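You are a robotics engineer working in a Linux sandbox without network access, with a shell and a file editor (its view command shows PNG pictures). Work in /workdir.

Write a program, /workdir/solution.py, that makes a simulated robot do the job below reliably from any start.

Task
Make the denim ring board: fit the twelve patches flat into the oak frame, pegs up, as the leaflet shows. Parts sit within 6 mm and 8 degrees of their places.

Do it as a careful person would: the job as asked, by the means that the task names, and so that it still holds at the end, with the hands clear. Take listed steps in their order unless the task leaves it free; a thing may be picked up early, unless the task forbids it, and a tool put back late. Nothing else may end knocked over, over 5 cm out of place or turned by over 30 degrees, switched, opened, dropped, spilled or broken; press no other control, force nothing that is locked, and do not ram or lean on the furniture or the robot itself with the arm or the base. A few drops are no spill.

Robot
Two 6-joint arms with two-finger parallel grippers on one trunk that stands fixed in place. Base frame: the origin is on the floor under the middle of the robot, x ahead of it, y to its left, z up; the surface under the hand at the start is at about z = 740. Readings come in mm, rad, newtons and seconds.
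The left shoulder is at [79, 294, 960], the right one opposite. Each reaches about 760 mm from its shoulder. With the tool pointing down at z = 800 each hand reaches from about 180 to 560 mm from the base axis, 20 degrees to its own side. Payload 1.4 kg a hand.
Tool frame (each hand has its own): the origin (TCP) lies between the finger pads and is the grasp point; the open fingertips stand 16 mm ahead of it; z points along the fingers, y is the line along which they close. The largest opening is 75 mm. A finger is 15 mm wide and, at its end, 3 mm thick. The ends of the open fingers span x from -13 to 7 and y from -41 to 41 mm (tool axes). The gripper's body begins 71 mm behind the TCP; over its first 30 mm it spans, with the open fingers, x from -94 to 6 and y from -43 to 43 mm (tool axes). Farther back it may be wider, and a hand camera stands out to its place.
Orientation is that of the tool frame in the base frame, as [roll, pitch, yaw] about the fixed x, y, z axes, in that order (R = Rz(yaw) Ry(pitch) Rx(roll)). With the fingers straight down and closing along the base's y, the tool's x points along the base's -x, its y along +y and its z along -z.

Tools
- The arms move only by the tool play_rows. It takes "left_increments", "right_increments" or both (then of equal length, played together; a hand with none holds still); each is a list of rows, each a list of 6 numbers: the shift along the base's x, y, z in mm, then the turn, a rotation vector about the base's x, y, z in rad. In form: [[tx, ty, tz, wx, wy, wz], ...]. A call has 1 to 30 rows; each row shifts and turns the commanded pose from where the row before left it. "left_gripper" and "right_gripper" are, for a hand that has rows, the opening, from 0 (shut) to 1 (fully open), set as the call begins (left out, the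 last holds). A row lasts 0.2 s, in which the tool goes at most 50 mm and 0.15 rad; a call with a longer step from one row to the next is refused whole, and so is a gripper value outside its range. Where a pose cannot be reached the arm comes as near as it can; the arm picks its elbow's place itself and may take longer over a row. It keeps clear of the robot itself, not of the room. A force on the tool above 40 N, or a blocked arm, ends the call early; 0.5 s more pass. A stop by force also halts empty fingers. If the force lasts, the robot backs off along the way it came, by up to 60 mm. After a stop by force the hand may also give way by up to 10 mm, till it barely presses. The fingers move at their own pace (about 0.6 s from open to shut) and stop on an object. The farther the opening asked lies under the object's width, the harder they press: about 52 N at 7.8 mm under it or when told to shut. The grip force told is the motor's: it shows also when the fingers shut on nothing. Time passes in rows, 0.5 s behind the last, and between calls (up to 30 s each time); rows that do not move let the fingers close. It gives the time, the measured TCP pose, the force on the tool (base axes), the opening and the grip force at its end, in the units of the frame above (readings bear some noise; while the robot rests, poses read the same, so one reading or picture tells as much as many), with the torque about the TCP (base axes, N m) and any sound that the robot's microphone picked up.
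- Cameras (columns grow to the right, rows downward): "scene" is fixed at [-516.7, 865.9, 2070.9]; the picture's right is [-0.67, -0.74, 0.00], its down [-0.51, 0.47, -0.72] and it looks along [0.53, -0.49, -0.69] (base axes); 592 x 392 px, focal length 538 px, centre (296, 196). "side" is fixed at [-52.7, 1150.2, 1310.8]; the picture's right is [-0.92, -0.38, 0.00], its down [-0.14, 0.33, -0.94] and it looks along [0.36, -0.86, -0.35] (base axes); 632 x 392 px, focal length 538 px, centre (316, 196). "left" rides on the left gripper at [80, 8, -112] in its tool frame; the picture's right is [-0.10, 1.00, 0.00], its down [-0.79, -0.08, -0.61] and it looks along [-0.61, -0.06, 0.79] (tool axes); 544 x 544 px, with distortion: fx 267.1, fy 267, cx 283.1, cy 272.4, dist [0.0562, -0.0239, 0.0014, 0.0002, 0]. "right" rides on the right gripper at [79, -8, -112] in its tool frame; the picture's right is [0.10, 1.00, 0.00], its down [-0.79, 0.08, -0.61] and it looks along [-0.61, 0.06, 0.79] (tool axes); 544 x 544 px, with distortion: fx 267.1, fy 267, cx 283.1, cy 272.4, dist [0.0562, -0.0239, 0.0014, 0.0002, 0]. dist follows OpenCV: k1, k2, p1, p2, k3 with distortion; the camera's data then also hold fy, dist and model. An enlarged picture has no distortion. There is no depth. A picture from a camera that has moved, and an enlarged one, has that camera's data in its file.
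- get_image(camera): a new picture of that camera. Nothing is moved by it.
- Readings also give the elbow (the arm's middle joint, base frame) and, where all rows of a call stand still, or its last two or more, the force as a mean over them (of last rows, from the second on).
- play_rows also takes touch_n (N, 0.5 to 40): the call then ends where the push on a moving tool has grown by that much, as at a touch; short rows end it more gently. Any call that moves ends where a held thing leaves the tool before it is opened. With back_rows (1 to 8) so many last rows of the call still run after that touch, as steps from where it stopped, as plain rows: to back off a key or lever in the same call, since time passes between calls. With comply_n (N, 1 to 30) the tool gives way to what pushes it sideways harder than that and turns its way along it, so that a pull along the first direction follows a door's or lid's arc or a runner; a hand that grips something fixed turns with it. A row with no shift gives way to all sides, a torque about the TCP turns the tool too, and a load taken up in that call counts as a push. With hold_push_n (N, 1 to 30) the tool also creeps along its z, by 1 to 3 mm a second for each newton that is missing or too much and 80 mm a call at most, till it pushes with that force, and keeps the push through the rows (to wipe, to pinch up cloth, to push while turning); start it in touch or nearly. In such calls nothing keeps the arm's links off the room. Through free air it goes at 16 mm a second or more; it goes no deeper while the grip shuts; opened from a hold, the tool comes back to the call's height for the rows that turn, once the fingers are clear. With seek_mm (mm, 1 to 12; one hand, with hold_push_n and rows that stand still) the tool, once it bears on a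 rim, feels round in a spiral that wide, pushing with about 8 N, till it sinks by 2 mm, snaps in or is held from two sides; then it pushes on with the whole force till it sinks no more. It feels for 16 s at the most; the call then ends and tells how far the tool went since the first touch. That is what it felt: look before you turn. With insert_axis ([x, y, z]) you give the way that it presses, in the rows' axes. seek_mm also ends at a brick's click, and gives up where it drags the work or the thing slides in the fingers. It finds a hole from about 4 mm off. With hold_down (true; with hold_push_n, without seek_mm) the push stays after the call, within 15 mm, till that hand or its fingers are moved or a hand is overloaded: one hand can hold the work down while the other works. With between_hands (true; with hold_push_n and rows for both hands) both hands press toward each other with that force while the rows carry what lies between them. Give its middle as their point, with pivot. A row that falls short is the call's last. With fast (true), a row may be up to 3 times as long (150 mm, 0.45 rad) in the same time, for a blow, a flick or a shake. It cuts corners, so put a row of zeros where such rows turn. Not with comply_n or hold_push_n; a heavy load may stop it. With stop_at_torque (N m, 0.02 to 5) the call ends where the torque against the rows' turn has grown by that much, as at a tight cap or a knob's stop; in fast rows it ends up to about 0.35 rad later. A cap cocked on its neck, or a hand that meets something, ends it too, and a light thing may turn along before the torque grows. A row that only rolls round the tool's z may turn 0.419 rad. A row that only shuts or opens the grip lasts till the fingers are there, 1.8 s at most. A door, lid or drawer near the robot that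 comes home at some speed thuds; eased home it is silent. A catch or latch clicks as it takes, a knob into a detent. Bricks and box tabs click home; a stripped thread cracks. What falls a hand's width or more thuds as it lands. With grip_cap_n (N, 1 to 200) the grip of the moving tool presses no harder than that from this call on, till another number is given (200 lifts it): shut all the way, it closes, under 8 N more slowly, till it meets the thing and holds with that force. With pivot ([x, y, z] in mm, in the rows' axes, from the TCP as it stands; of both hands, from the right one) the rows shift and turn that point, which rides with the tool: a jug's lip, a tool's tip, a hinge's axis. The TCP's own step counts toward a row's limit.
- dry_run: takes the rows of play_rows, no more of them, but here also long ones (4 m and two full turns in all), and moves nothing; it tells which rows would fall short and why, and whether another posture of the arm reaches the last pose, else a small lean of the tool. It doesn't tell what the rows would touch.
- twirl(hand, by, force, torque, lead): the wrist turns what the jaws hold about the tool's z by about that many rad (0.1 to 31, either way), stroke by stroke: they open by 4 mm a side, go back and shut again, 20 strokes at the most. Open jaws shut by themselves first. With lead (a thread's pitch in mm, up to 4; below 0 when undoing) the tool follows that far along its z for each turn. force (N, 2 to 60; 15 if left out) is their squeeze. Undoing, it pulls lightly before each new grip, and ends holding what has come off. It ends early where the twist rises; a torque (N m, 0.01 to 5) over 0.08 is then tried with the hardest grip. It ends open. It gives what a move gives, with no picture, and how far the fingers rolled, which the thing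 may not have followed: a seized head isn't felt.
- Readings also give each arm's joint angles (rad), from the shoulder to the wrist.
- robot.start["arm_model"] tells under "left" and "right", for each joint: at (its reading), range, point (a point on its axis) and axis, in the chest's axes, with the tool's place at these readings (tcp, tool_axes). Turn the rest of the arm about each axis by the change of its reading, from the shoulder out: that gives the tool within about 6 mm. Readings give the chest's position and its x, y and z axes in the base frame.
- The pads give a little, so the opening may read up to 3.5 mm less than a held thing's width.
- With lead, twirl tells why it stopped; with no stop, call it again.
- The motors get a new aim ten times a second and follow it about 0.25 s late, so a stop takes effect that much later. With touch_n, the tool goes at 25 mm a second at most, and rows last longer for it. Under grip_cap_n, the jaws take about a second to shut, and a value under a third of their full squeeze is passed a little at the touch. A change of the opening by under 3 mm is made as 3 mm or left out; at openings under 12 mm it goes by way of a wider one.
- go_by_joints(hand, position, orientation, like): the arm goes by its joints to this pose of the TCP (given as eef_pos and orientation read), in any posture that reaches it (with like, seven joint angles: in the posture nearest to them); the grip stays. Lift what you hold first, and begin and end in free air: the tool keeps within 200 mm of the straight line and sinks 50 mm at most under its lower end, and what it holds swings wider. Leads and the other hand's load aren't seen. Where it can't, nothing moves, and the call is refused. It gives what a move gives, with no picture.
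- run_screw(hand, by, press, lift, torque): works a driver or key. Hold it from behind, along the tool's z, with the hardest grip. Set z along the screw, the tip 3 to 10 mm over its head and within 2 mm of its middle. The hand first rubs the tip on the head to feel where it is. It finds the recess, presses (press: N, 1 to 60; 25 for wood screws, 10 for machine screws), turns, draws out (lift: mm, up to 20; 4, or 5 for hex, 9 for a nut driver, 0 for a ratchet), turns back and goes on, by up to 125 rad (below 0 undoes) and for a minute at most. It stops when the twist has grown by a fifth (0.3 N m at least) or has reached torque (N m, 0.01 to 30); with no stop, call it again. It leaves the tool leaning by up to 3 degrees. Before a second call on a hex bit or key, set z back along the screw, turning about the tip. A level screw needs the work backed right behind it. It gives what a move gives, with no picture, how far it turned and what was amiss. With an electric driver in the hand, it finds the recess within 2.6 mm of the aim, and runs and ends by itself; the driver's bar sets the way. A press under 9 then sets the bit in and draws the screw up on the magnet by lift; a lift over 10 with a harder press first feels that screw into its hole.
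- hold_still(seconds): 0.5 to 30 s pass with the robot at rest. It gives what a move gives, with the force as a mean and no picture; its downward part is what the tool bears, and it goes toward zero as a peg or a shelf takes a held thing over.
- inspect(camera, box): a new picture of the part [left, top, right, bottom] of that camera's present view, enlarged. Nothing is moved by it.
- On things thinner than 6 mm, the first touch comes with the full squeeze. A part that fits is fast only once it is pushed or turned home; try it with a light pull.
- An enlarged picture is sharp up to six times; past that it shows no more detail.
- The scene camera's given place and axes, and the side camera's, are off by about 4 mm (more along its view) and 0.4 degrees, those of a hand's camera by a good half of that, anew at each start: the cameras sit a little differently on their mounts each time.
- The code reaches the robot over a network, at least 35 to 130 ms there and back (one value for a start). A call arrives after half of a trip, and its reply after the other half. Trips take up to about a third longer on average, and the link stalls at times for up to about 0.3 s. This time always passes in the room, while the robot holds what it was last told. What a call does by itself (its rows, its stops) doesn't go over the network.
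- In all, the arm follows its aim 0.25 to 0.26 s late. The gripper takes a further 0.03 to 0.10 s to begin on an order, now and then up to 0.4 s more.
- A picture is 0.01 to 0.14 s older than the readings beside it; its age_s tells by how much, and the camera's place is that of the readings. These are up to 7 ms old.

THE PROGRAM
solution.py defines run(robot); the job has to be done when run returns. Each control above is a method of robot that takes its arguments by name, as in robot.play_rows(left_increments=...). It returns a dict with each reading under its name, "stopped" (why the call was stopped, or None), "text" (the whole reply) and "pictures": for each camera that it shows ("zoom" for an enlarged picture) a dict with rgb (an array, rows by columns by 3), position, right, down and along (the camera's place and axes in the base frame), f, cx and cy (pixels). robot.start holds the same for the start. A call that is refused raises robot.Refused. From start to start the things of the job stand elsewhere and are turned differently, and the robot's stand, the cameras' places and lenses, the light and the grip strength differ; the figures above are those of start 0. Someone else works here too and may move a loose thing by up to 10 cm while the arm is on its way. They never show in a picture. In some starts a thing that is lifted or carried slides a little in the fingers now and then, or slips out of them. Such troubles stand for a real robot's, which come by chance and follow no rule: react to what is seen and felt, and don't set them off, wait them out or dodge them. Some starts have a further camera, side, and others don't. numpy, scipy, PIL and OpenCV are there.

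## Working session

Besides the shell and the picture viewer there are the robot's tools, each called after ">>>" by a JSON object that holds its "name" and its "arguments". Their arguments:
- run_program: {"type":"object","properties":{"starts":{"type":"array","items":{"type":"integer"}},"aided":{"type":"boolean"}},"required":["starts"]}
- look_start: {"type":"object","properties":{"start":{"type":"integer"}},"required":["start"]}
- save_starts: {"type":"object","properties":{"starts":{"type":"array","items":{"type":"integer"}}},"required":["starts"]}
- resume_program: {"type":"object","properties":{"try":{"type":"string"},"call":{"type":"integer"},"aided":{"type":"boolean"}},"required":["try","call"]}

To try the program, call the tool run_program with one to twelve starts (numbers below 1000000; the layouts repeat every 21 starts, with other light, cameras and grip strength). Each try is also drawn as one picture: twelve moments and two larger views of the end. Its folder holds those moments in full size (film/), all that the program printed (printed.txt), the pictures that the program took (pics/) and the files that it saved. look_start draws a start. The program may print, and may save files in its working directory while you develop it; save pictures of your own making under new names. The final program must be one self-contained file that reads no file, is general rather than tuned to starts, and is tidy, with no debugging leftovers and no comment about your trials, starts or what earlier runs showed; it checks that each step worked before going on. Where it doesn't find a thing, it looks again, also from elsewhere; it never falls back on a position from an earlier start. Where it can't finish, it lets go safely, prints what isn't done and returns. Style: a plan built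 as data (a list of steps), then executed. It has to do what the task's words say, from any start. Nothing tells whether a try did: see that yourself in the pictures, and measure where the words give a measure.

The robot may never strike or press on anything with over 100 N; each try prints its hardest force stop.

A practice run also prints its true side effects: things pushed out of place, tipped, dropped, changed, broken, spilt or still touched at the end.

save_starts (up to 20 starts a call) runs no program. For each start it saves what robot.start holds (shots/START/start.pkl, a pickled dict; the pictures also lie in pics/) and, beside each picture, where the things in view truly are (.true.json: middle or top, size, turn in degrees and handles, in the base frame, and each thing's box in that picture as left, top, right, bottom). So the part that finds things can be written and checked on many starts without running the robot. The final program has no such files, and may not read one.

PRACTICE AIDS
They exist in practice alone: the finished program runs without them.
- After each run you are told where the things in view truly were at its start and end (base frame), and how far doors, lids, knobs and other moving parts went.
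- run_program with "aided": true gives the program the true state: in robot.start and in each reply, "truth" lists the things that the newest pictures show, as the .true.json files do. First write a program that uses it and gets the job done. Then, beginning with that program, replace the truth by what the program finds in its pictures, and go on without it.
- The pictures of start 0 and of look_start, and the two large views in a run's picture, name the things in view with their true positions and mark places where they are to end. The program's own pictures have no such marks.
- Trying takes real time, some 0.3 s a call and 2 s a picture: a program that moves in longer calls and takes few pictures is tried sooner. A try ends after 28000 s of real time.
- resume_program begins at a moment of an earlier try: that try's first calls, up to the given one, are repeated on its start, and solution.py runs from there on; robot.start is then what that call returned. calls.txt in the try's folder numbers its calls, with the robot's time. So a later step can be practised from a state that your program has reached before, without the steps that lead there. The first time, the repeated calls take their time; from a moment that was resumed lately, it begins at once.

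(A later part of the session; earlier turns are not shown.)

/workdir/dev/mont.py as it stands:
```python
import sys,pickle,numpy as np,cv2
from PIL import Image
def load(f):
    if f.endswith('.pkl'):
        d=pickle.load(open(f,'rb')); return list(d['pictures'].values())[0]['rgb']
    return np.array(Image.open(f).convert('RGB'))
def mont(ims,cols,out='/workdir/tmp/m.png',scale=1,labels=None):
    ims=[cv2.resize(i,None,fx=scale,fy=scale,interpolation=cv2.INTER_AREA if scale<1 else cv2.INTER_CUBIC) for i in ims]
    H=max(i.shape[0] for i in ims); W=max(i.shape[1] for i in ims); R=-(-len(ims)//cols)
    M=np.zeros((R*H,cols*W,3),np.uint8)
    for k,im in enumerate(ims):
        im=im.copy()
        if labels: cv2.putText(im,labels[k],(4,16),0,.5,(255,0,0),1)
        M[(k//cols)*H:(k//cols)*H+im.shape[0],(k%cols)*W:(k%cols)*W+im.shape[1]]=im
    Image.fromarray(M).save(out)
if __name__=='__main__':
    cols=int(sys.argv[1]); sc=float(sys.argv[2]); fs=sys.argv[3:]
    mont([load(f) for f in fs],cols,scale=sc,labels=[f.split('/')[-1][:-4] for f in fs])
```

```bash
cd /workdir && ls -la . dev dev/src && cat dev/src/10_head.py
```

```text
.:
total 44
drwxr-xr-x  8 agent agent 4096 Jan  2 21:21 .
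drwxr-xr-x 22 root  root  4096 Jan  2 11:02 ..
drwxr-xr-x  3 agent agent 4096 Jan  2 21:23 dev
drwxr-xr-x  2 agent agent 4096 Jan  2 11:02 pics
drwxr-xr-x 10 agent agent 4096 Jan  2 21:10 runs
drwxr-xr-x 22 agent agent 4096 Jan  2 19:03 shots
-rw-r--r--  1 agent agent 4847 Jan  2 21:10 solution.py
drwxr-xr-x  3 agent agent 4096 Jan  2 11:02 start0
drwxr-xr-x  2 agent agent 4096 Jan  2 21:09 tmp

dev:
total 68
drwxr-xr-x 3 agent agent 4096 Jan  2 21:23 .
drwxr-xr-x 8 agent agent 4096 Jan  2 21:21 ..
-rw-r--r-- 1 agent agent 3535 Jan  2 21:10 base0.py
-rw-r--r-- 1 agent agent 2470 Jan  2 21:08 cal1.py
-rw-r--r-- 1 agent agent  974 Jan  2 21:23 core.py
-rw-r--r-- 1 agent agent  973 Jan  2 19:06 e2.py
-rw-r--r-- 1 agent agent  729 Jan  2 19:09 e3.py
-rw-r--r-- 1 agent agent 1312 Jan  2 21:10 e4.py
-rw-r--r-- 1 agent agent 3987 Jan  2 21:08 fit0.py
-rw-r--r-- 1 agent agent 2077 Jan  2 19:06 kin.py
-rw-r--r-- 1 agent agent 1082 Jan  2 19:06 kin0.py
-rw-r--r-- 1 agent agent 1231 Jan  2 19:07 leaf.py
-rw-r--r-- 1 agent agent 2642 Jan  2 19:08 leaf2.py
-rw-r--r-- 1 agent agent  963 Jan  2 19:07 mont.py
drwxr-xr-x 2 agent agent 4096 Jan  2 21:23 src
-rw-r--r-- 1 agent agent 1202 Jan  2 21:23 t1.py
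-rw-r--r-- 1 agent agent 2034 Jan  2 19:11 v0.py

dev/src:
total 36
drwxr-xr-x 2 agent agent 4096 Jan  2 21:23 .
drwxr-xr-x 3 agent agent 4096 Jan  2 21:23 ..
-rw-r--r-- 1 agent agent 4629 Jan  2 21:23 10_head.py
-rw-r--r-- 1 agent agent 6375 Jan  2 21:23 20_kin.py
-rw-r--r-- 1 agent agent 8295 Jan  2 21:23 30_vision.py
"""Make the denim ring board: fit twelve pegged patches into the oak frame, row by row.

The hand cameras find the frame and the patches by fitting their outlines; the same fits
calibrate each arm.  A patch is taken by its peg, set down beside its place and slid home.
Lengths are in mm, angles in rad, poses are 4 x 4 matrices in the base frame.
"""
import itertools
from collections import namedtuple

import cv2
import numpy as np
from scipy.ndimage import gaussian_filter1d
from scipy.optimize import linear_sum_assignment
from scipy.spatial.transform import Rotation

DEG = np.pi / 180
HANDS = {"left": 1, "right": -1}
UP = np.array([0.0, 0.0, 1.0])

# The board as the leaflet draws it from above: x to the right, y away from the maker,
# z up from the table.  Rows are listed in the leaflet's order, each from right to left.
FRAME_OUT = (132.0, 104.0)
FRAME_IN = (116.5, 88.5)
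RIM, FLOOR = 18.0, 9.0
THICK, PEG_TOP, PEG_RADIUS = 9.0, 37.0, 7.0
SEAM = 1.0
LEAFLET = [
    [("grey", [(76.3, 25.1), (116.4, 21.9), (116.4, 88.5), (58.3, 88.5)]),
     ("cream", [(-3.8, 31.6), (76.3, 25.1), (58.3, 88.5), (12.3, 88.5)]),
     ("dark", [(-48.4, 35.1), (-3.8, 31.6), (12.3, 88.5), (-64.4, 88.5)]),
     ("pale", [(-116.4, 40.6), (-48.4, 35.1), (-64.4, 88.5), (-116.4, 88.5)])],
    [("pale", [(38.5, -30.7), (116.4, -23.7), (116.4, 21.9), (56.6, 26.7)]),
     ("dark", [(-8.1, -34.9), (38.5, -30.7), (56.6, 26.7), (-24.2, 33.2)]),
     ("cream", [(-78.2, -41.1), (-8.1, -34.9), (-24.2, 33.2), (-62.2, 36.2)]),
     ("grey", [(-116.4, -44.6), (-78.2, -41.1), (-62.2, 36.2), (-116.4, 40.6)])],
    [("cream", [(74.4, -88.5), (116.4, -88.5), (116.4, -23.7), (58.3, -28.9)]),
     ("grey", [(2.1, -88.5), (74.4, -88.5), (58.3, -28.9), (16.1, -32.7)]),
     ("pale", [(-45.9, -88.5), (2.1, -88.5), (16.1, -32.7), (-62.1, -39.7)]),
     ("dark", [(-116.4, -88.5), (-45.9, -88.5), (-62.1, -39.7), (-116.4, -44.6)])],
]


# ---------------------------------------------------------------- geometry

def turn(vector):
    return cv2.Rodrigues(np.array(vector, float))[0]


def turn_vector(R):
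    return Rotation.from_matrix(R).as_rotvec()


def pose(position=(0, 0, 0), R=None):
    T = np.eye(4)
    T[:3, 3] = position
    if R is not None:
        T[:3, :3] = R
    return T


def flat_pose(x, y, z, yaw=0.0):
    return pose((x, y, z), turn((0, 0, yaw)))


def twist(six):
    """The pose for a small shift and turn; untwist is its inverse."""
    return pose(six[:3], turn(six[3:]))


def untwist(T):
    return np.r_[T[:3, 3], turn_vector(T[:3, :3])]


def inverse(T):
    return pose(-T[:3, :3].T @ T[:3, 3], T[:3, :3].T)


def apply(T, points):
    return np.asarray(points, float) @ T[:3, :3].T + T[:3, 3]


def shifted(T, by):
    return pose(T[:3, 3] + by, T[:3, :3])


def twist_map(T):
    """Carries a twist given in the axes of T's source over to those of its target."""
    R, A = T[:3, :3], np.zeros((6, 6))
    A[:3, :3] = A[3:, 3:] = R
    A[:3, 3:] = np.cross(T[:3, 3], R.T).T
    return A


def yaw_of(T):
    return np.arctan2(T[1, 0] - T[0, 1], T[0, 0] + T[1, 1])


def lean_of(T):
    return np.arccos(np.clip(T[2, 2], -1, 1))


def wrap(angle):
    return (angle + np.pi) % (2 * np.pi) - np.pi


def unit(v):
    return v / np.maximum(np.linalg.norm(v, axis=-1, keepdims=True), 1e-9)


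def at_height(points, z):
    return np.c_[points, np.full(len(points), float(z))]


def rectangle(half):
    return np.array([(-1, -1), (1, -1), (1, 1), (-1, 1)]) * np.array(half, float)


def outward(polygon):
    """Outward normals of the sides of an anticlockwise polygon."""
    along = unit(np.roll(polygon, -1, 0) - polygon)
    return np.c_[along[:, 1], -along[:, 0]]


def grown(polygon, by):
    n = outward(polygon)
    before = np.roll(n, 1, 0)
    return polygon + by * (n + before) / (1 + (n * before).sum(1))[:, None]


def centroid(polygon):
    m = cv2.moments(np.float32(polygon))
    return np.array([m["m10"], m["m01"]]) / m["m00"]


class Patch:
    """One patch.  Its own origin lies under its peg, its axes are those of the board."""

    def __init__(self, row, column, colour, cell):
        cell = np.array(cell)
        self.row, self.column, self.colour = row, column, colour
        self.name = f"{colour} patch {column + 1} of row {row + 1}"
        self.home = centroid(cell)
        self.outline = grown(cell, -SEAM / 2) - self.home
        self.pose = None
        self.fitted = False

    def corners(self, T, z=0.0):
        return apply(T, at_height(self.outline, z))


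def leaflet_patches():
    return [Patch(r, c, *entry) for r, row in enumerate(LEAFLET) for c, entry in enumerate(row)]
```

```bash
cd /workdir && cat dev/src/20_kin.py
```

```text
# ---------------------------------------------------------------- the arms' build

SHOULDER_OUT, UPPER_ARM, FOREARM, WRIST, ELBOW_BEND = 20.0, 264.0, 252.3, 73.9, 0.24
TCP_FROM_WRIST = np.array([44.0, 0.0, 166.3])
TURNING = [0, 1, 3, 4, 5, 6]
LINK_KG = (1.5, 1.0, 0.85, 0.8)


def tool_turn(heading, tilt):
    """Fingers down, closing level; the camera trails the heading and the tips lean along it."""
    return turn((0, 0, heading)) @ turn((0, -tilt, 0)) @ np.diag([-1.0, 1.0, -1.0])


class Linkage:
    """Nominal kinematics of one arm."""

    def __init__(self, hand, start):
        model = start["arm_model"][hand]
        self.side = HANDS[hand]
        self.base = np.array(start["chest position"]) + [*model["point"][0][:2], 0]
        self.low, self.high = np.array(model["range"])[TURNING].T

    def chain(self, q):
        """The joints' points and axes, and the tool's pose, at joint angles q."""
        s = self.side
        plane = turn((0, 0, -s * q[0]))
        pitches = (q[1], q[1] + q[2] - ELBOW_BEND, q[1] + q[2] + q[3])
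        links = [plane @ [np.sin(a), 0, np.cos(a)] * length
                 for a, length in zip(pitches, (UPPER_ARM, FOREARM, WRIST))]
        points = self.base + np.cumsum([np.zeros(3), SHOULDER_OUT * plane[:, 0], *links, np.zeros(3)], 0)
        wrist = plane @ turn((0, pitches[2], 0))
        R = wrist @ turn((-s * (q[4] - np.pi / 2), 0, 0)) @ turn((0, 0, -s * q[5]))
        axes = np.array([-s * UP, *[plane[:, 1]] * 3, -s * wrist[:, 0], -s * R[:, 2]])
        return points, axes, pose(points[5] + R @ TCP_FROM_WRIST, R)

    def solve(self, T):
        """Joint angles for a tool pose, and by how much the arm could stretch farther."""
        R, z = T[:3, :3], T[:3, 2]
        w = T[:3, 3] - R @ TCP_FROM_WRIST - self.base
        swing = np.arctan2(w[1], w[0])
        out = np.array([np.cos(swing), np.sin(swing), 0])
        pitch = np.arctan2(z @ out, z[2]) % (2 * np.pi)
        r, h = w @ out - SHOULDER_OUT - WRIST * np.sin(pitch), w[2] - WRIST * np.cos(pitch)
        span = np.hypot(r, h)
        bend = np.arccos(np.clip((span ** 2 - UPPER_ARM ** 2 - FOREARM ** 2) / (2 * UPPER_ARM * FOREARM), -1, 1))
        lift = np.arctan2(r, h) - np.arctan2(FOREARM * np.sin(bend), UPPER_ARM + FOREARM * np.cos(bend))
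        x = np.cos(pitch) * out - np.sin(pitch) * UP
        y = z[[1, 2, 0]] * x[[2, 0, 1]] - z[[2, 0, 1]] * x[[1, 2, 0]]
        sideways = np.arcsin(np.clip(z[1] * out[0] - z[0] * out[1], -1, 1))
        q = [-self.side * swing, lift, bend + ELBOW_BEND, pitch - lift - bend - ELBOW_BEND,
             np.pi / 2 + self.side * sideways, -self.side * np.arctan2(R[:, 0] @ y, R[:, 0] @ x)]
        return np.array(q), UPPER_ARM + FOREARM - span

    def room(self, T):
        """Stretch left (mm) and the least distance to a joint's stop (rad) at a tool pose."""
        q, slack = self.solve(T)
        return slack, min((q - self.low).min(), (self.high - q).min())

    def gravity(self, points, axes, T):
        """Rough torque of the links' weight on each joint, in N m."""
        centres = ((points[1] + points[2]) / 2, (points[2] + points[3]) / 2, points[4], apply(T, (-40, 0, -100)))
        torque = np.zeros(6)
        for last, centre, kg in zip((1, 2, 3, 5), centres, LINK_KG):
            moment = np.cross(centre - points[:last + 1], -9.81e-3 * kg * UP)
            torque[:last + 1] += (moment * axes[:last + 1]).sum(1)
        return torque


class Calibration:
    """Kalman filter over what the readings get wrong.

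    Its state: the frame's x, y, the table's z and the frame's yaw; then for each arm six
    joint offsets, the sag of four joints under their load, and the camera's seat.
    """

    ARM_SPREAD = np.r_[np.array([1, 1, 1, 1.5, 2.5, 3, 0.03, 0.08, 0.4, 0.8]) * DEG, [2.5] * 3, [0.3 * DEG] * 3]
    PLAY = np.array([0.2, 0.1, 0.1, 0.15, 0.2, 0.2]) * DEG

    def __init__(self, linkages, table):
        self.linkages = linkages
        self.state = np.r_[0, 0, table, 0, np.zeros(32)]
        self.cov = np.diag(np.r_[30, 30, 2, 5 * DEG, self.ARM_SPREAD, self.ARM_SPREAD] ** 2)

    @property
    def frame(self):
        return flat_pose(*self.state[:4])

    @property
    def table(self):
        return self.state[2]

    @staticmethod
    def part(hand):
        return slice(4, 20) if hand == "left" else slice(20, 36)

    def bent(self, hand, q):
        """The real joints' points and axes, the real tool pose and the joints' loads at readings q."""
        linkage, own = self.linkages[hand], self.state[self.part(hand)]
        load = linkage.gravity(*linkage.chain(q))[1:5]
        return *linkage.chain(q + own[:6] + np.r_[0, own[6:10] * load, 0]), load

    def real(self, hand, read):
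        """Where the tool really is when it reads so."""
        q, _ = self.linkages[hand].solve(read)
        return self.bent(hand, q)[2] @ inverse(self.linkages[hand].chain(q)[2]) @ read

    def to_read(self, hand, real):
        """What the tool reads when it really is there."""
        read = real
        for _ in range(4):
            read = real @ inverse(self.real(hand, read)) @ read
        return read

    def mount(self, view):
        """The camera's pose in the tool's axes."""
        return inverse(view.tool) @ view.read @ twist(self.state[self.part(view.hand)][10:])

    def camera(self, view):
        return self.real(view.hand, view.tool) @ self.mount(view)

    def sensitivity(self, view, on_frame):
        """How a thing's pose in the camera moves with the state, and with the joints' play."""
        points, axes, _, load = self.bent(view.hand, self.linkages[view.hand].solve(view.tool)[0])
        back = inverse(self.camera(view))
        joints = -twist_map(back) @ np.c_[np.cross(points, axes), axes].T
        J = np.zeros((6, len(self.state)))
        J[:, self.part(view.hand)] = np.c_[joints, joints[:, 1:5] * load, -np.eye(6)]
        J[:, :4] = twist_map(back @ pose(self.state[:3]))[:, [0, 1, 2, 5]] * [on_frame, on_frame, 1, on_frame]
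        return J, (joints * self.PLAY ** 2) @ joints.T

    def learn(self, J, prior, fit):
        """Take in a fit that was made with the covariance `prior`."""
        gain = self.cov @ J.T @ np.linalg.inv(prior)
        self.state = self.state + gain @ fit.step
        self.cov = self.cov - gain @ (prior - fit.cov) @ gain.T
        self.cov = (self.cov + self.cov.T) / 2
```

```bash
cd /workdir && cat dev/src/30_vision.py && cat dev/core.py && cat dev/t1.py
```

```text
# ---------------------------------------------------------------- seeing

FINGER = [(4, -1, 17), (4, 4, 17), (-9, -1, 17), (-9, 4, 17), (7, -1, 0), (7, 8, 0),
          (0, -1, -64), (0, 29, -64), (-65, -1, -64), (-65, 29, -64)]
PALM = list(itertools.product((-94, 0), (-52, 52), (-64, -95)))

Edges = namedtuple("Edges", "points along inside")
Fit = namedtuple("Fit", "pose step cov share count")


class View:
    """A hand camera's picture, with the readings that go with it."""

    def __init__(self, picture, hand, tool, opening):
        self.hand, self.tool = hand, tool
        self.rgb = picture["rgb"].astype(np.float32)
        self.lens = np.array([[picture["f"], 0, picture["cx"] - 0.5],
                              [0, picture.get("fy", picture["f"]), picture["cy"] - 0.5], [0, 0, 1]])
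        self.dist = np.array(picture.get("dist", np.zeros(5)), float)
        axes = np.array([picture["right"], picture["down"], picture["along"]]).T
        self.read = pose(picture["position"], Rotation.from_matrix(axes).as_matrix())
        self.blind = np.zeros(self.rgb.shape[:2], np.uint8)
        to_camera = inverse(self.read) @ tool
        for side in (1, -1):
            self.hide(self.blind, apply(to_camera, (np.array(FINGER) + [0, opening / 2, 0]) * [1, side, 1]), 5)
        self.hide(self.blind, apply(to_camera, PALM), 5)

    def pixels(self, points):
        x, y = (points[..., k] / np.maximum(points[..., 2], 1.0) for k in (0, 1))
        k1, k2, p1, p2, k3 = self.dist
        r = np.minimum(x * x + y * y, 2.2)
        bulge = 1 + r * (k1 + r * (k2 + r * k3))
        bent = np.stack([x * bulge + 2 * p1 * x * y + p2 * (r + 2 * x * x),
                         y * bulge + p1 * (r + 2 * y * y) + 2 * p2 * x * y], -1)
        return np.clip(bent * self.lens[[0, 1], [0, 1]] + self.lens[:2, 2], -5e3, 5e3)

    def on_plane(self, pixels, camera, z):
        """Where these pixels lie on the level plane at height z; far off for those that miss it."""
        flat = cv2.undistortPoints(np.float64(pixels).reshape(-1, 1, 2), self.lens, self.dist)[:, 0]
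        rays = at_height(flat, 1) @ camera[:3, :3].T
        return camera[:2, 3] + rays[:, :2] * ((z - camera[2, 3]) / np.minimum(rays[:, 2], -1e-3))[:, None]

    def hide(self, mask, points, margin):
        """Mark the picture of a convex body, given in the camera's axes, in a mask."""
        points = points[points[:, 2] > 10]
        if len(points) > 2:
            hull = cv2.convexHull(np.int32(np.round(self.pixels(points))))
            cv2.fillConvexPoly(mask, hull, 1)
            cv2.polylines(mask, [hull], True, 1, 2 * margin - 1)

    def clear(self, points, mask=None, border=5):
        """Which of these points, given in the camera's axes, can be seen."""
        mask = self.blind if mask is None else mask
        u, v = np.round(self.pixels(points)).astype(int).T
        h, w = mask.shape
        inside = (points[:, 2] > 25) & (u >= border) & (v >= border) & (u < w - border) & (v < h - border)
        return inside & (mask[np.clip(v, 0, h - 1), np.clip(u, 0, w - 1)] == 0)

    def sample(self, pixels):
        grid = np.float32(pixels).reshape(len(pixels), -1, 2)
        colours = cv2.remap(self.rgb, grid, None, cv2.INTER_LINEAR, borderMode=cv2.BORDER_REPLICATE)
        return colours.reshape(*np.shape(pixels)[:-1], 3)


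def outline_edges(polygon, z, spacing, trim, reach):
    """Samples along a level face's outline.  Each has a point of the face `reach` to its left."""
    points, along = [], []
    for a, b in zip(polygon, np.roll(polygon, -1, 0)):
        length = np.linalg.norm(b - a)
        for s in np.linspace(trim, length - trim, max(2, int(length / spacing))):
            points.append(a + (b - a) * s / length)
            along.append((b - a) / length)
    points, along = at_height(points, z), at_height(along, 0)
    return Edges(points, along, points + reach * np.cross(UP, along))


FRAME_EDGES = Edges(*map(np.concatenate, zip(outline_edges(rectangle(FRAME_OUT), RIM, 4, 5, 7),
                                             outline_edges(rectangle(FRAME_IN)[::-1], RIM, 4, 4, 7))))


def patch_edges(patch):
    edges = outline_edges(patch.outline, THICK, 2.0, 3.5, 0)
    middle = np.array([0, 0, THICK])
    return edges._replace(inside=middle + 0.7 * (edges.points - middle))


def peg_body():
    angles = np.arange(8) * np.pi / 4
    ring = PEG_RADIUS * np.c_[np.cos(angles), np.sin(angles)]
    return np.r_[at_height(ring, THICK), at_height(ring, PEG_TOP)]


def patch_body(patch):
    return np.r_[at_height(patch.outline, 0), at_height(patch.outline, THICK)]


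def trace(view, T, edges, span, mask):
    """Search across each edge for where its face's colour ends.

    Returns the samples that can be seen, the pixels found, the search lines and the contrasts.
    """
    seen = view.clear(apply(T, edges.points), mask) & view.clear(apply(T, edges.inside), mask, 2)
    points = edges.points[seen]
    if not len(points):
        return points, np.zeros((0, 2)), np.zeros((0, 2)), np.zeros(0)
    centre = view.pixels(apply(T, points))
    along = unit(view.pixels(apply(T, points + 0.5 * edges.along[seen])) - centre)
    across = np.c_[-along[:, 1], along[:, 0]]
    beside = along[:, None] * np.arange(-2.0, 2.1)[:, None]
    steps = np.arange(-span - 3, span + 3.1, 0.5)
    strip = view.sample(centre[:, None, None] + across[:, None, None] * steps[:, None, None] + beside[:, None]).mean(2)
    own = view.sample(view.pixels(apply(T, edges.inside[seen]))[:, None] + beside).mean(1)
    change = np.linalg.norm(strip - own[:, None], axis=2) / (np.linalg.norm(own, axis=1)[:, None] + 40)
    slope = 2 * gaussian_filter1d(change, max(1.6, span / 2), axis=1, order=1, mode="nearest")
    # The first step away from the face counts most.
    worth = slope * np.exp(-0.5 * (steps / span) ** 2 - change / 0.5)
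    peak = np.zeros_like(slope, bool)
    peak[:, 5:-5] = (slope[:, 5:-5] >= slope[:, 4:-6]) & (slope[:, 5:-5] > slope[:, 6:-4])
    best = np.where(peak, worth, -1)[:, 1:-1].argmax(1) + 1
    rows = np.arange(len(points))
    a, b, c = (slope[rows, best + k] for k in (-1, 0, 1))
    offset = steps[best] + 0.5 * np.clip(0.5 * (a - c) / np.minimum(a - 2 * b + c, -1e-9), -1, 1)
    return points, centre + across * offset[:, None], across, b * peak[rows, best]


def fit_edges(view, edges, expected, prior, spans, mask=None, begin=None):
    """The pose in the camera at which the edges meet the picture, given a Gaussian prior on it."""
    T, stiffness = expected if begin is None else begin, np.linalg.inv(prior)
    normal = stiffness
    for span in spans:
        points, found, across, contrast = trace(view, T, edges, span, mask)
        if len(points) < 12:
            return Fit(expected, np.zeros(6), prior, 0.0, 0)
        for scale in (span, span / 2, span / 4):
            seen = apply(T, points)
            miss = ((view.pixels(seen) - found) * across).sum(1)
            pull = np.stack([((view.pixels(seen + 0.01 * e) - found) * across).sum(1) - miss
                             for e in np.eye(3)], 1) / 0.01
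            J = np.c_[pull, np.cross(seen, pull)]
            weight = np.clip(contrast / 0.03, 0, 1) / (1 + (miss / max(scale, 0.6)) ** 2) ** 2
            weight /= max(0.8, span / 4) ** 2
            normal = J.T @ (J * weight[:, None]) + stiffness
            T = twist(-np.linalg.solve(normal, J.T @ (weight * miss) + stiffness @ untwist(T @ inverse(expected)))) @ T
    miss = ((view.pixels(apply(T, points)) - found) * across).sum(1)
    good = (abs(miss) < 0.8) & (contrast > 0.012)
    return Fit(T, untwist(T @ inverse(expected)), np.linalg.inv(normal), good.mean(), int(good.sum()))


def best_fit(view, edges, expected, prior, spans, mask=None, enough=0.9, tries=8):
    """fit_edges, begun again from other poses within the prior until one fits well."""
    root, dice, best = np.linalg.cholesky(prior), np.random.default_rng(0), None
    for attempt in range(tries):
        begin = twist(root @ dice.normal(size=6)) @ expected if attempt else expected
        fit = fit_edges(view, edges, expected, prior, spans, mask, begin)
        if best is None or fit.count * fit.share > best.count * best.share:
            best = fit
        if best.share >= enough:
            break
    return best
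import glob as _g, pickle, os
for _f in sorted(_g.glob(os.path.dirname(os.path.abspath(__file__))+'/src/*.py')): exec(compile(open(_f).read(),_f,'exec'))
from mont import mont
np.set_printoptions(precision=2,suppress=True,linewidth=200)
def toolT(b,h): return pose(b[h+'_eef_pos'],Rotation.from_euler('xyz',b[h+'_orientation']).as_matrix())
def loadview(f,h=None):
    d=pickle.load(open(f,'rb'));k,p=list(d['pictures'].items())[0];h=h or k;b=d if h+'_eef_pos' in d else d['before']
    return View(p,h,toolT(b,h),b[h+'_grip_width']),d
def startof(st): return pickle.load(open(f'/workdir/shots/{st}/start.pkl','rb'))
def overlay(view,items,sc=1,mask=None,gain=1.):
    im=np.clip(cv2.resize(view.rgb,None,fx=sc,fy=sc,interpolation=cv2.INTER_CUBIC)*gain,0,255).astype('uint8')
    for T,P,col in items:
        X=apply(T,P);ok=view.clear(X,mask)
        for u in (view.pixels(X)[ok]+.5)*sc-.5: cv2.circle(im,(int(u[0]*16),int(u[1]*16)),10,col,-1,cv2.LINE_AA,4)
    return im
from core import *
import time,glob
FY={1:-120,2:80,9:-20,11:30};allobs={}
for st in FY:
    s=startof(st);L={h:Linkage(h,s) for h in HANDS};cal=Calibration(L,740.);cal.state[:4]=510,FY[st],740,-np.pi/2
    cal.cov[:4,:4]=np.diag([.1,.1,.1,.001])**2
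    for h in HANDS:
        out=[];t0=time.time()
        for i,f in enumerate(sorted(glob.glob(f'../runs/004_start{st}/{h}*.pkl'))+sorted(glob.glob(f'../runs/005_start{st}/*.pkl'))*(h=='left')):
            v,d=loadview(f);J,play=cal.sensitivity(v,True);prior=J@cal.cov@J.T+play+np.diag([.3]*3+[.001]*3)**2
            fit=best_fit(v,FRAME_EDGES,inverse(cal.camera(v))@cal.frame,prior,(12,8,5,3,2,2) if i<2 else (5,3,2,2),tries=40 if i<2 else 8)
            if fit.share>.75: cal.learn(J,prior,fit)
            out.append((fit.share,np.linalg.norm(fit.step[:3]),np.linalg.norm(fit.step[3:])/DEG));allobs[f]=(fit,v.tool,v.read)
        o=np.array(out).T;own=cal.state[cal.part(h)]
        print(st,h,round(time.time()-t0,1),'dq',own[:6]/DEG,'sag',own[6:10]/DEG,'cam',own[10:13],own[13:]/DEG);print('  share',o[0][:16]);print('  mm',o[1][:16]);print('  deg',o[2][:16])
        if len(o[0])>16: print('  small moves mm',o[1][16:],'deg',o[2][16:].mean())
```

```bash
cd /workdir && cat dev/base0.py && cat dev/e4.py && ls runs runs/004_start1 runs/005_start9
```

```text
import numpy as np, pickle, time
from scipy.spatial.transform import Rotation as Rot
np.set_printoptions(precision=2,suppress=True,linewidth=200)
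def rot(v): return Rot.from_rotvec(np.array(v,float)).as_matrix()
def rv(R): return Rot.from_matrix(R).as_rotvec()
def tool_R(az,tilt): return rot([0,0,az])@rot([0,-tilt,0])@np.diag([-1.,1,-1])
D=np.radians
class Rig:
    def __init__(s,robot):
        s.r=robot; s.last=robot.start; s.cmd={h:s.pose(h) for h in ('left','right')}; s.n=0; s.talk=False
    def pose(s,h):
        return np.array(s.last[h+'_eef_pos'],float),Rot.from_euler('xyz',s.last[h+'_orientation']).as_matrix()
    def move(s,h,p,R,step=30,turn=.12,grip=None,wait=0,frm=None,**kw):
        p0,R0=frm or s.cmd[h]; d=np.array(p,float)-p0; w=rv(R@R0.T)
        n=int(max(1,np.ceil(np.linalg.norm(d)/step),np.ceil(np.linalg.norm(w)/turn)))
        rows=[[*map(float,d/n),*map(float,w/n)]]*n+[[0.]*6]*wait
        for i in range(0,len(rows),30):
            a={h+'_increments':rows[i:i+30],**kw}
            if grip is not None: a[h+'_gripper']=grip
            s.last=s.r.play_rows(**a)
            if s.last['stopped']: print('STOP',s.last['stopped']); break
        s.cmd[h]=(np.array(p,float),R)
        q,Q=s.pose(h)
        if s.talk: print(f"t={s.last['t']} {h} cmd",np.array(p,float),'err',q-p,np.degrees(rv(Q@R.T)),'F',s.last[h+'_contact_force'],'w',s.last[h+'_grip_width'])
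        return s.last
    def shot(s,name,cam,box=None):
        r=s.r.inspect(camera=cam,box=[int(b) for b in box]) if box is not None else s.r.get_image(camera=cam)
        d=dict(r); d['before']={k:v for k,v in s.last.items() if k!='pictures'}
        pickle.dump(d,open(f'{name}.pkl','wb'))
        return list(r['pictures'].values())[0]
def proj(c,P):
    d=np.array(P,float)-c['position']; z=d@c['along']
    return np.stack([d@c['right']/z*c['f']+c['cx'],d@c['down']/z*c['f']+c['cy']],-1)
UP,FORE,WR,HAND,OFF=264.0,252.3,73.9,166.3,44.0
def ik(hand,p,R):
    s=1 if hand=='left' else -1
    W=np.asarray(p,float)-HAND*R[:,2]-OFF*R[:,0]-[60,300*s,960]
    a=np.arctan2(W[1],W[0]); er=np.array([np.cos(a),np.sin(a),0]); et=np.array([-er[1],er[0],0])
    z=R[:,2]
    side=np.arcsin(np.clip(z@et,-1,1)); pit=np.arctan2(z@er,z[2])%(2*np.pi)
    r=W@er-20-WR*np.sin(pit); h=W[2]-WR*np.cos(pit)
    d=np.hypot(r,h); c=(d*d-UP**2-FORE**2)/(2*UP*FORE)
    bend=np.arccos(np.clip(c,-1,1))
    q2=np.arctan2(r,h)-np.arctan2(FORE*np.sin(bend),UP+FORE*np.cos(bend))
    q3=bend+0.24
    q4=pit-q2-q3
    x0=np.cos(pit)*er-np.sin(pit)*np.array([0,0,1.]); y0=np.cross(z,x0)
    roll=np.arctan2(R[:,0]@y0,R[:,0]@x0)
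    return np.array([-s*a,q2,0,q3,q4,np.pi/2+s*side,-s*roll]),UP+FORE-d
LO=np.array([-2.58309,-1.53589,-1,0.03491,-1.53589,0.03491,-2.05949]);HI=np.array([3.01942,2.05949,1,3.05433,1.53589,3.10669,2.05949])
def okpose(h,p,R,m=.1):
    q,sl=ik(h,p,R); return sl>4 and (q>LO+m).all() and (q<HI-m).all()
def fkq(hand,q):
    s=1 if hand=='left' else -1
    A=rot([0,0,-s*q[0]]); ry=lambda a:rot([0,a,0])
    pit=q[1]+q[3]+q[4]
    W=np.array([20.,0,0])+ry(q[1])@[0,0,UP]+ry(q[1]+q[3]-.24)@[0,0,FORE]+ry(pit)@[0,0,WR]
    R=A@ry(pit)@rot([-s*(q[5]-np.pi/2),0,0])@rot([0,0,-s*q[6]])
    return np.array([60,300*s,960])+A@W+R@[OFF,0,HAND],R
def path(g,h,poses,**kw):
    rows=[];p0,R0=g.cmd[h]
    for p,R in poses:
        rows.append([*map(float,p-p0),*map(float,rv(R@R0.T))]);p0,R0=p,R
    g.last=g.r.play_rows(**{h+'_increments':rows},**kw);g.cmd[h]=(p0,R0)
    if g.last['stopped']: print('STOP',g.last['stopped'])
    return g.last
def run(robot):
    g=Rig(robot); rng=np.random.default_rng(1); log=[]
    fr=[t for t in robot.start['truth'] if t['name']=='oak frame'];F=np.array(fr[0]['centre'])
    g.move('right',[250,-450,1000],tool_R(D(-20),0))
    h='left';R=tool_R(D(-25),D(25));p=F+[20,60,90]
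    g.move(h,p+[0,0,60],R);g.move(h,p,R)
    q0=ik(h,p,R)[0]
    def rec(tag,q): log.append((tag,q.copy(),{k:v for k,v in g.last.items() if k not in('pictures','truth','text')}))
    rec('init',q0)
    for j in (0,1,3,4,5,6):
        st=D(.12 if j<4 else .2)
        for k in [1,2,3,4,5,6,7,8,7,6,5,4,3,2,1,0,-1,-2,-3,-4,-3,-2,-1,0]:
            q=q0.copy();q[j]+=k*st;path(g,h,[fkq(h,q)]);rec(f'j{j}',q)
    g.last=robot.hold_still(seconds=3);rec('wait',q)
    g.last=robot.hold_still(seconds=10);rec('wait',q)
    for mode in ('plain','d1','d2','d3'):
        for n in range(10):
            q=ik(h,p+rng.uniform(-3,3,3),rot(rng.uniform(-.01,.01,3))@R)[0]
            amp={'plain':[],'d1':np.linspace(1,0,12),'d2':np.linspace(1.6,0,16),'d3':np.linspace(.8,0,12)}[mode]
            seq=[fkq(h,q+a*(-1)**i*D(np.array([.7,-.7,0,.7,.9,.9,.9]))) for i,a in enumerate(amp) for _ in range(2 if mode=='d3' else 1)]+[fkq(h,q)]
            path(g,h,seq);rec(mode,q)
            if n<5: g.shot(f'{mode}{n}',h)
    pickle.dump(log,open('log.pk','wb'))
runs:
002_start1
003_start1
004_start1
004_start11
004_start2
004_start9
005_start11
005_start9

runs/004_start1:
calls.txt
film
film.png
left00.pkl
left01.pkl
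left02.pkl
left03.pkl
left04.pkl
left05.pkl
left06.pkl
left07.pkl
left08.pkl
left09.pkl
left10.pkl
left11.pkl
left12.pkl
left13.pkl
left14.pkl
left15.pkl
pics
printed.txt
right00.pkl
right01.pkl
right02.pkl
right03.pkl
right04.pkl
right05.pkl
right06.pkl
right07.pkl
right08.pkl
right09.pkl
right10.pkl
right11.pkl
right12.pkl
right13.pkl
right14.pkl
right15.pkl
solution.py

runs/005_start9:
calls.txt
d10.pkl
d11.pkl
d12.pkl
d13.pkl
d14.pkl
d20.pkl
d21.pkl
d22.pkl
d23.pkl
d24.pkl
d30.pkl
d31.pkl
d32.pkl
d33.pkl
d34.pkl
film
film.png
log.pk
pics
plain0.pkl
plain1.pkl
plain2.pkl
plain3.pkl
plain4.pkl
printed.txt
solution.py
```

View /workdir/start0/pics/000_scene.png

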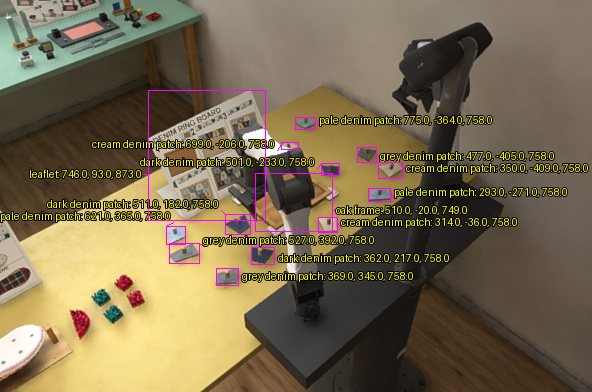

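```bash
cd /workdir && cat runs/004_start1/solution.py | sed -n '/^def run/,$p' && cat dev/mont.py && cat shots/0/pics/000_scene.true.json | head -c 2500 && ls shots/0/pics runs/004_start1/pics | head -30
```

```text
def run(robot):
    g=Rig(robot); rng=np.random.default_rng(1)
    fr=[t for t in robot.start['truth'] if t['name']=='oak frame']
    F=np.array(fr[0]['centre'])
    for h,s in (('left',1),('right',-1)):
        g.move(h,[250,450*s,1000],tool_R(D(20*s),0))
    for h,s in (('left',1),('right',-1)):
        n=0
        while n<16:
            az=D(-s*rng.uniform(-35,95)); tl=D(rng.uniform(-10,40)); R=tool_R(az,tl)
            d=R@[-.3,0,.95]; dist=rng.uniform(250,420)
            p=F-d*dist-R@[80,0,-112]
            if p[2]<840 or p[0]>560 or p[0]<230 or not okpose(h,p,R): continue
            g.move(h,p,R,grip=1. if n%2 else 0.19,wait=1); g.shot(f'{h}{n:02d}',h); n+=1
        g.move(h,[250,450*s,1000],tool_R(D(20*s),0))
import sys,pickle,numpy as np,cv2
from PIL import Image
def load(f):
    if f.endswith('.pkl'):
        d=pickle.load(open(f,'rb')); return list(d['pictures'].values())[0]['rgb']
    return np.array(Image.open(f).convert('RGB'))
def mont(ims,cols,out='/workdir/tmp/m.png',scale=1,labels=None):
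    ims=[cv2.resize(i,None,fx=scale,fy=scale,interpolation=cv2.INTER_AREA if scale<1 else cv2.INTER_CUBIC) for i in ims]
    H=max(i.shape[0] for i in ims); W=max(i.shape[1] for i in ims); R=-(-len(ims)//cols)
    M=np.zeros((R*H,cols*W,3),np.uint8)
    for k,im in enumerate(ims):
        im=im.copy()
        if labels: cv2.putText(im,labels[k],(4,16),0,.5,(255,0,0),1)
        M[(k//cols)*H:(k//cols)*H+im.shape[0],(k%cols)*W:(k%cols)*W+im.shape[1]]=im
    Image.fromarray(M).save(out)
if __name__=='__main__':
    cols=int(sys.argv[1]); sc=float(sys.argv[2]); fs=sys.argv[3:]
    mont([load(f) for f in fs],cols,scale=sc,labels=[f.split('/')[-1][:-4] for f in fs])
{"time_s": 0.0, "things": [{"name": "dark denim patch", "centre": [501.0, -233.0, 758.0], "size": [69.0, 47.0, 37.0], "yaw": 42.0, "tilt": 0, "foot_top_z": [740.0, 777.0], "box": [321, 163, 339, 175]}, {"name": "pale denim patch", "centre": [621.0, 365.0, 758.0], "size": [77.0, 54.0, 37.0], "yaw": -27.0, "tilt": 0, "foot_top_z": [740.0, 777.0], "box": [166, 226, 185, 244]}, {"name": "grey denim patch", "centre": [477.0, -405.0, 758.0], "size": [71.0, 58.0, 37.0], "yaw": -71.0, "tilt": 0, "foot_top_z": [740.0, 777.0], "box": [357, 147, 376, 162]}, {"name": "cream denim patch", "centre": [314.0, -36.0, 758.0], "size": [57.0, 63.0, 37.0], "yaw": -130.0, "tilt": 0, "foot_top_z": [740.0, 777.0], "box": [318, 217, 337, 232]}, {"name": "grey denim patch", "centre": [527.0, 392.0, 758.0], "size": [53.0, 84.0, 37.0], "yaw": 173.0, "tilt": 0, "foot_top_z": [740.0, 777.0], "box": [169, 243, 199, 263]}, {"name": "cream denim patch", "centre": [350.0, -409.0, 758.0], "size": [69.0, 76.0, 37.0], "yaw": 163.0, "tilt": 0, "foot_top_z": [740.0, 777.0], "box": [378, 162, 402, 178]}, {"name": "dark denim patch", "centre": [511.0, 182.0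, 758.0], "size": [79.0, 67.0, 37.0], "yaw": -94.0, "tilt": 0, "foot_top_z": [740.0, 777.0], "box": [225, 214, 250, 234]}, {"name": "pale denim patch", "centre": [293.0, -271.0, 758.0], "size": [77.0, 56.0, 37.0], "yaw": -133.0, "tilt": 0, "foot_top_z": [740.0, 777.0], "box": [368, 188, 390, 201]}, {"name": "pale denim patch", "centre": [775.0, -364.0, 758.0], "size": [67.0, 52.0, 37.0], "yaw": 80.0, "tilt": 0, "foot_top_z": [740.0, 777.0], "box": [295, 117, 315, 129]}, {"name": "dark denim patch", "centre": [362.0, 217.0, 758.0], "size": [75.0, 56.0, 37.0], "yaw": -145.0, "tilt": 0, "foot_top_z": [740.0, 777.0], "box": [251, 247, 274, 264]}, {"name": "cream denim patch", "centre": [699.0, -206.0, 758.0], "size": [79.0, 62.0, 37.0], "yaw": -173.0, "tilt": 0, "foot_top_z": [740.0, 777.0], "box": [281, 142, 298, 149]}, {"name": "grey denim patch", "centre": [369.0, 345.0, 758.0], "size": [57.0, 65.0, 37.0], "yaw": 141.0, "tilt": 0, "foot_top_z": [740.0, 777.0], "box": [216, 268, 238, 285]}, {"name": "oak frame", "centre": [510.0, -20.0, 749.0], "size": [264.0, 208.0, 18.0], "yaw": -90.0, "tilt": 0, "foot_top_z": [740.0, 758.0], "box": [255, 173, 332, 231]}, {"name": "leaflet", "centre": [746.0, 93.0, 873.0], "size": [420.0, 193.0, 265.0], "yaw": -90.0, "tilt": 0, "foot_top_z": [740.0, 1005.0], "box": [148, 90, 265, 220]}]}runs/004_start1/pics:
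000_left.json
000_left.png
000_right.json
000_right.png
000_scene.json
000_scene.png
000_side.json
000_side.png
005_left.json
005_left.png
007_left.json
007_left.png
009_left.json
009_left.png
012_left.json
012_left.png
014_left.json
014_left.png
016_left.json
016_left.png
018_left.json
018_left.png
021_left.json
021_left.png
023_left.json
023_left.png
025_left.json
025_left.png
028_left.json
```

```bash
cd /workdir && python3 dev/mont.py 3 0.8 runs/004_start9/right0{0,1,2}.pkl runs/004_start1/left0{0,1,2}.pkl
```

```text
(no output)
```

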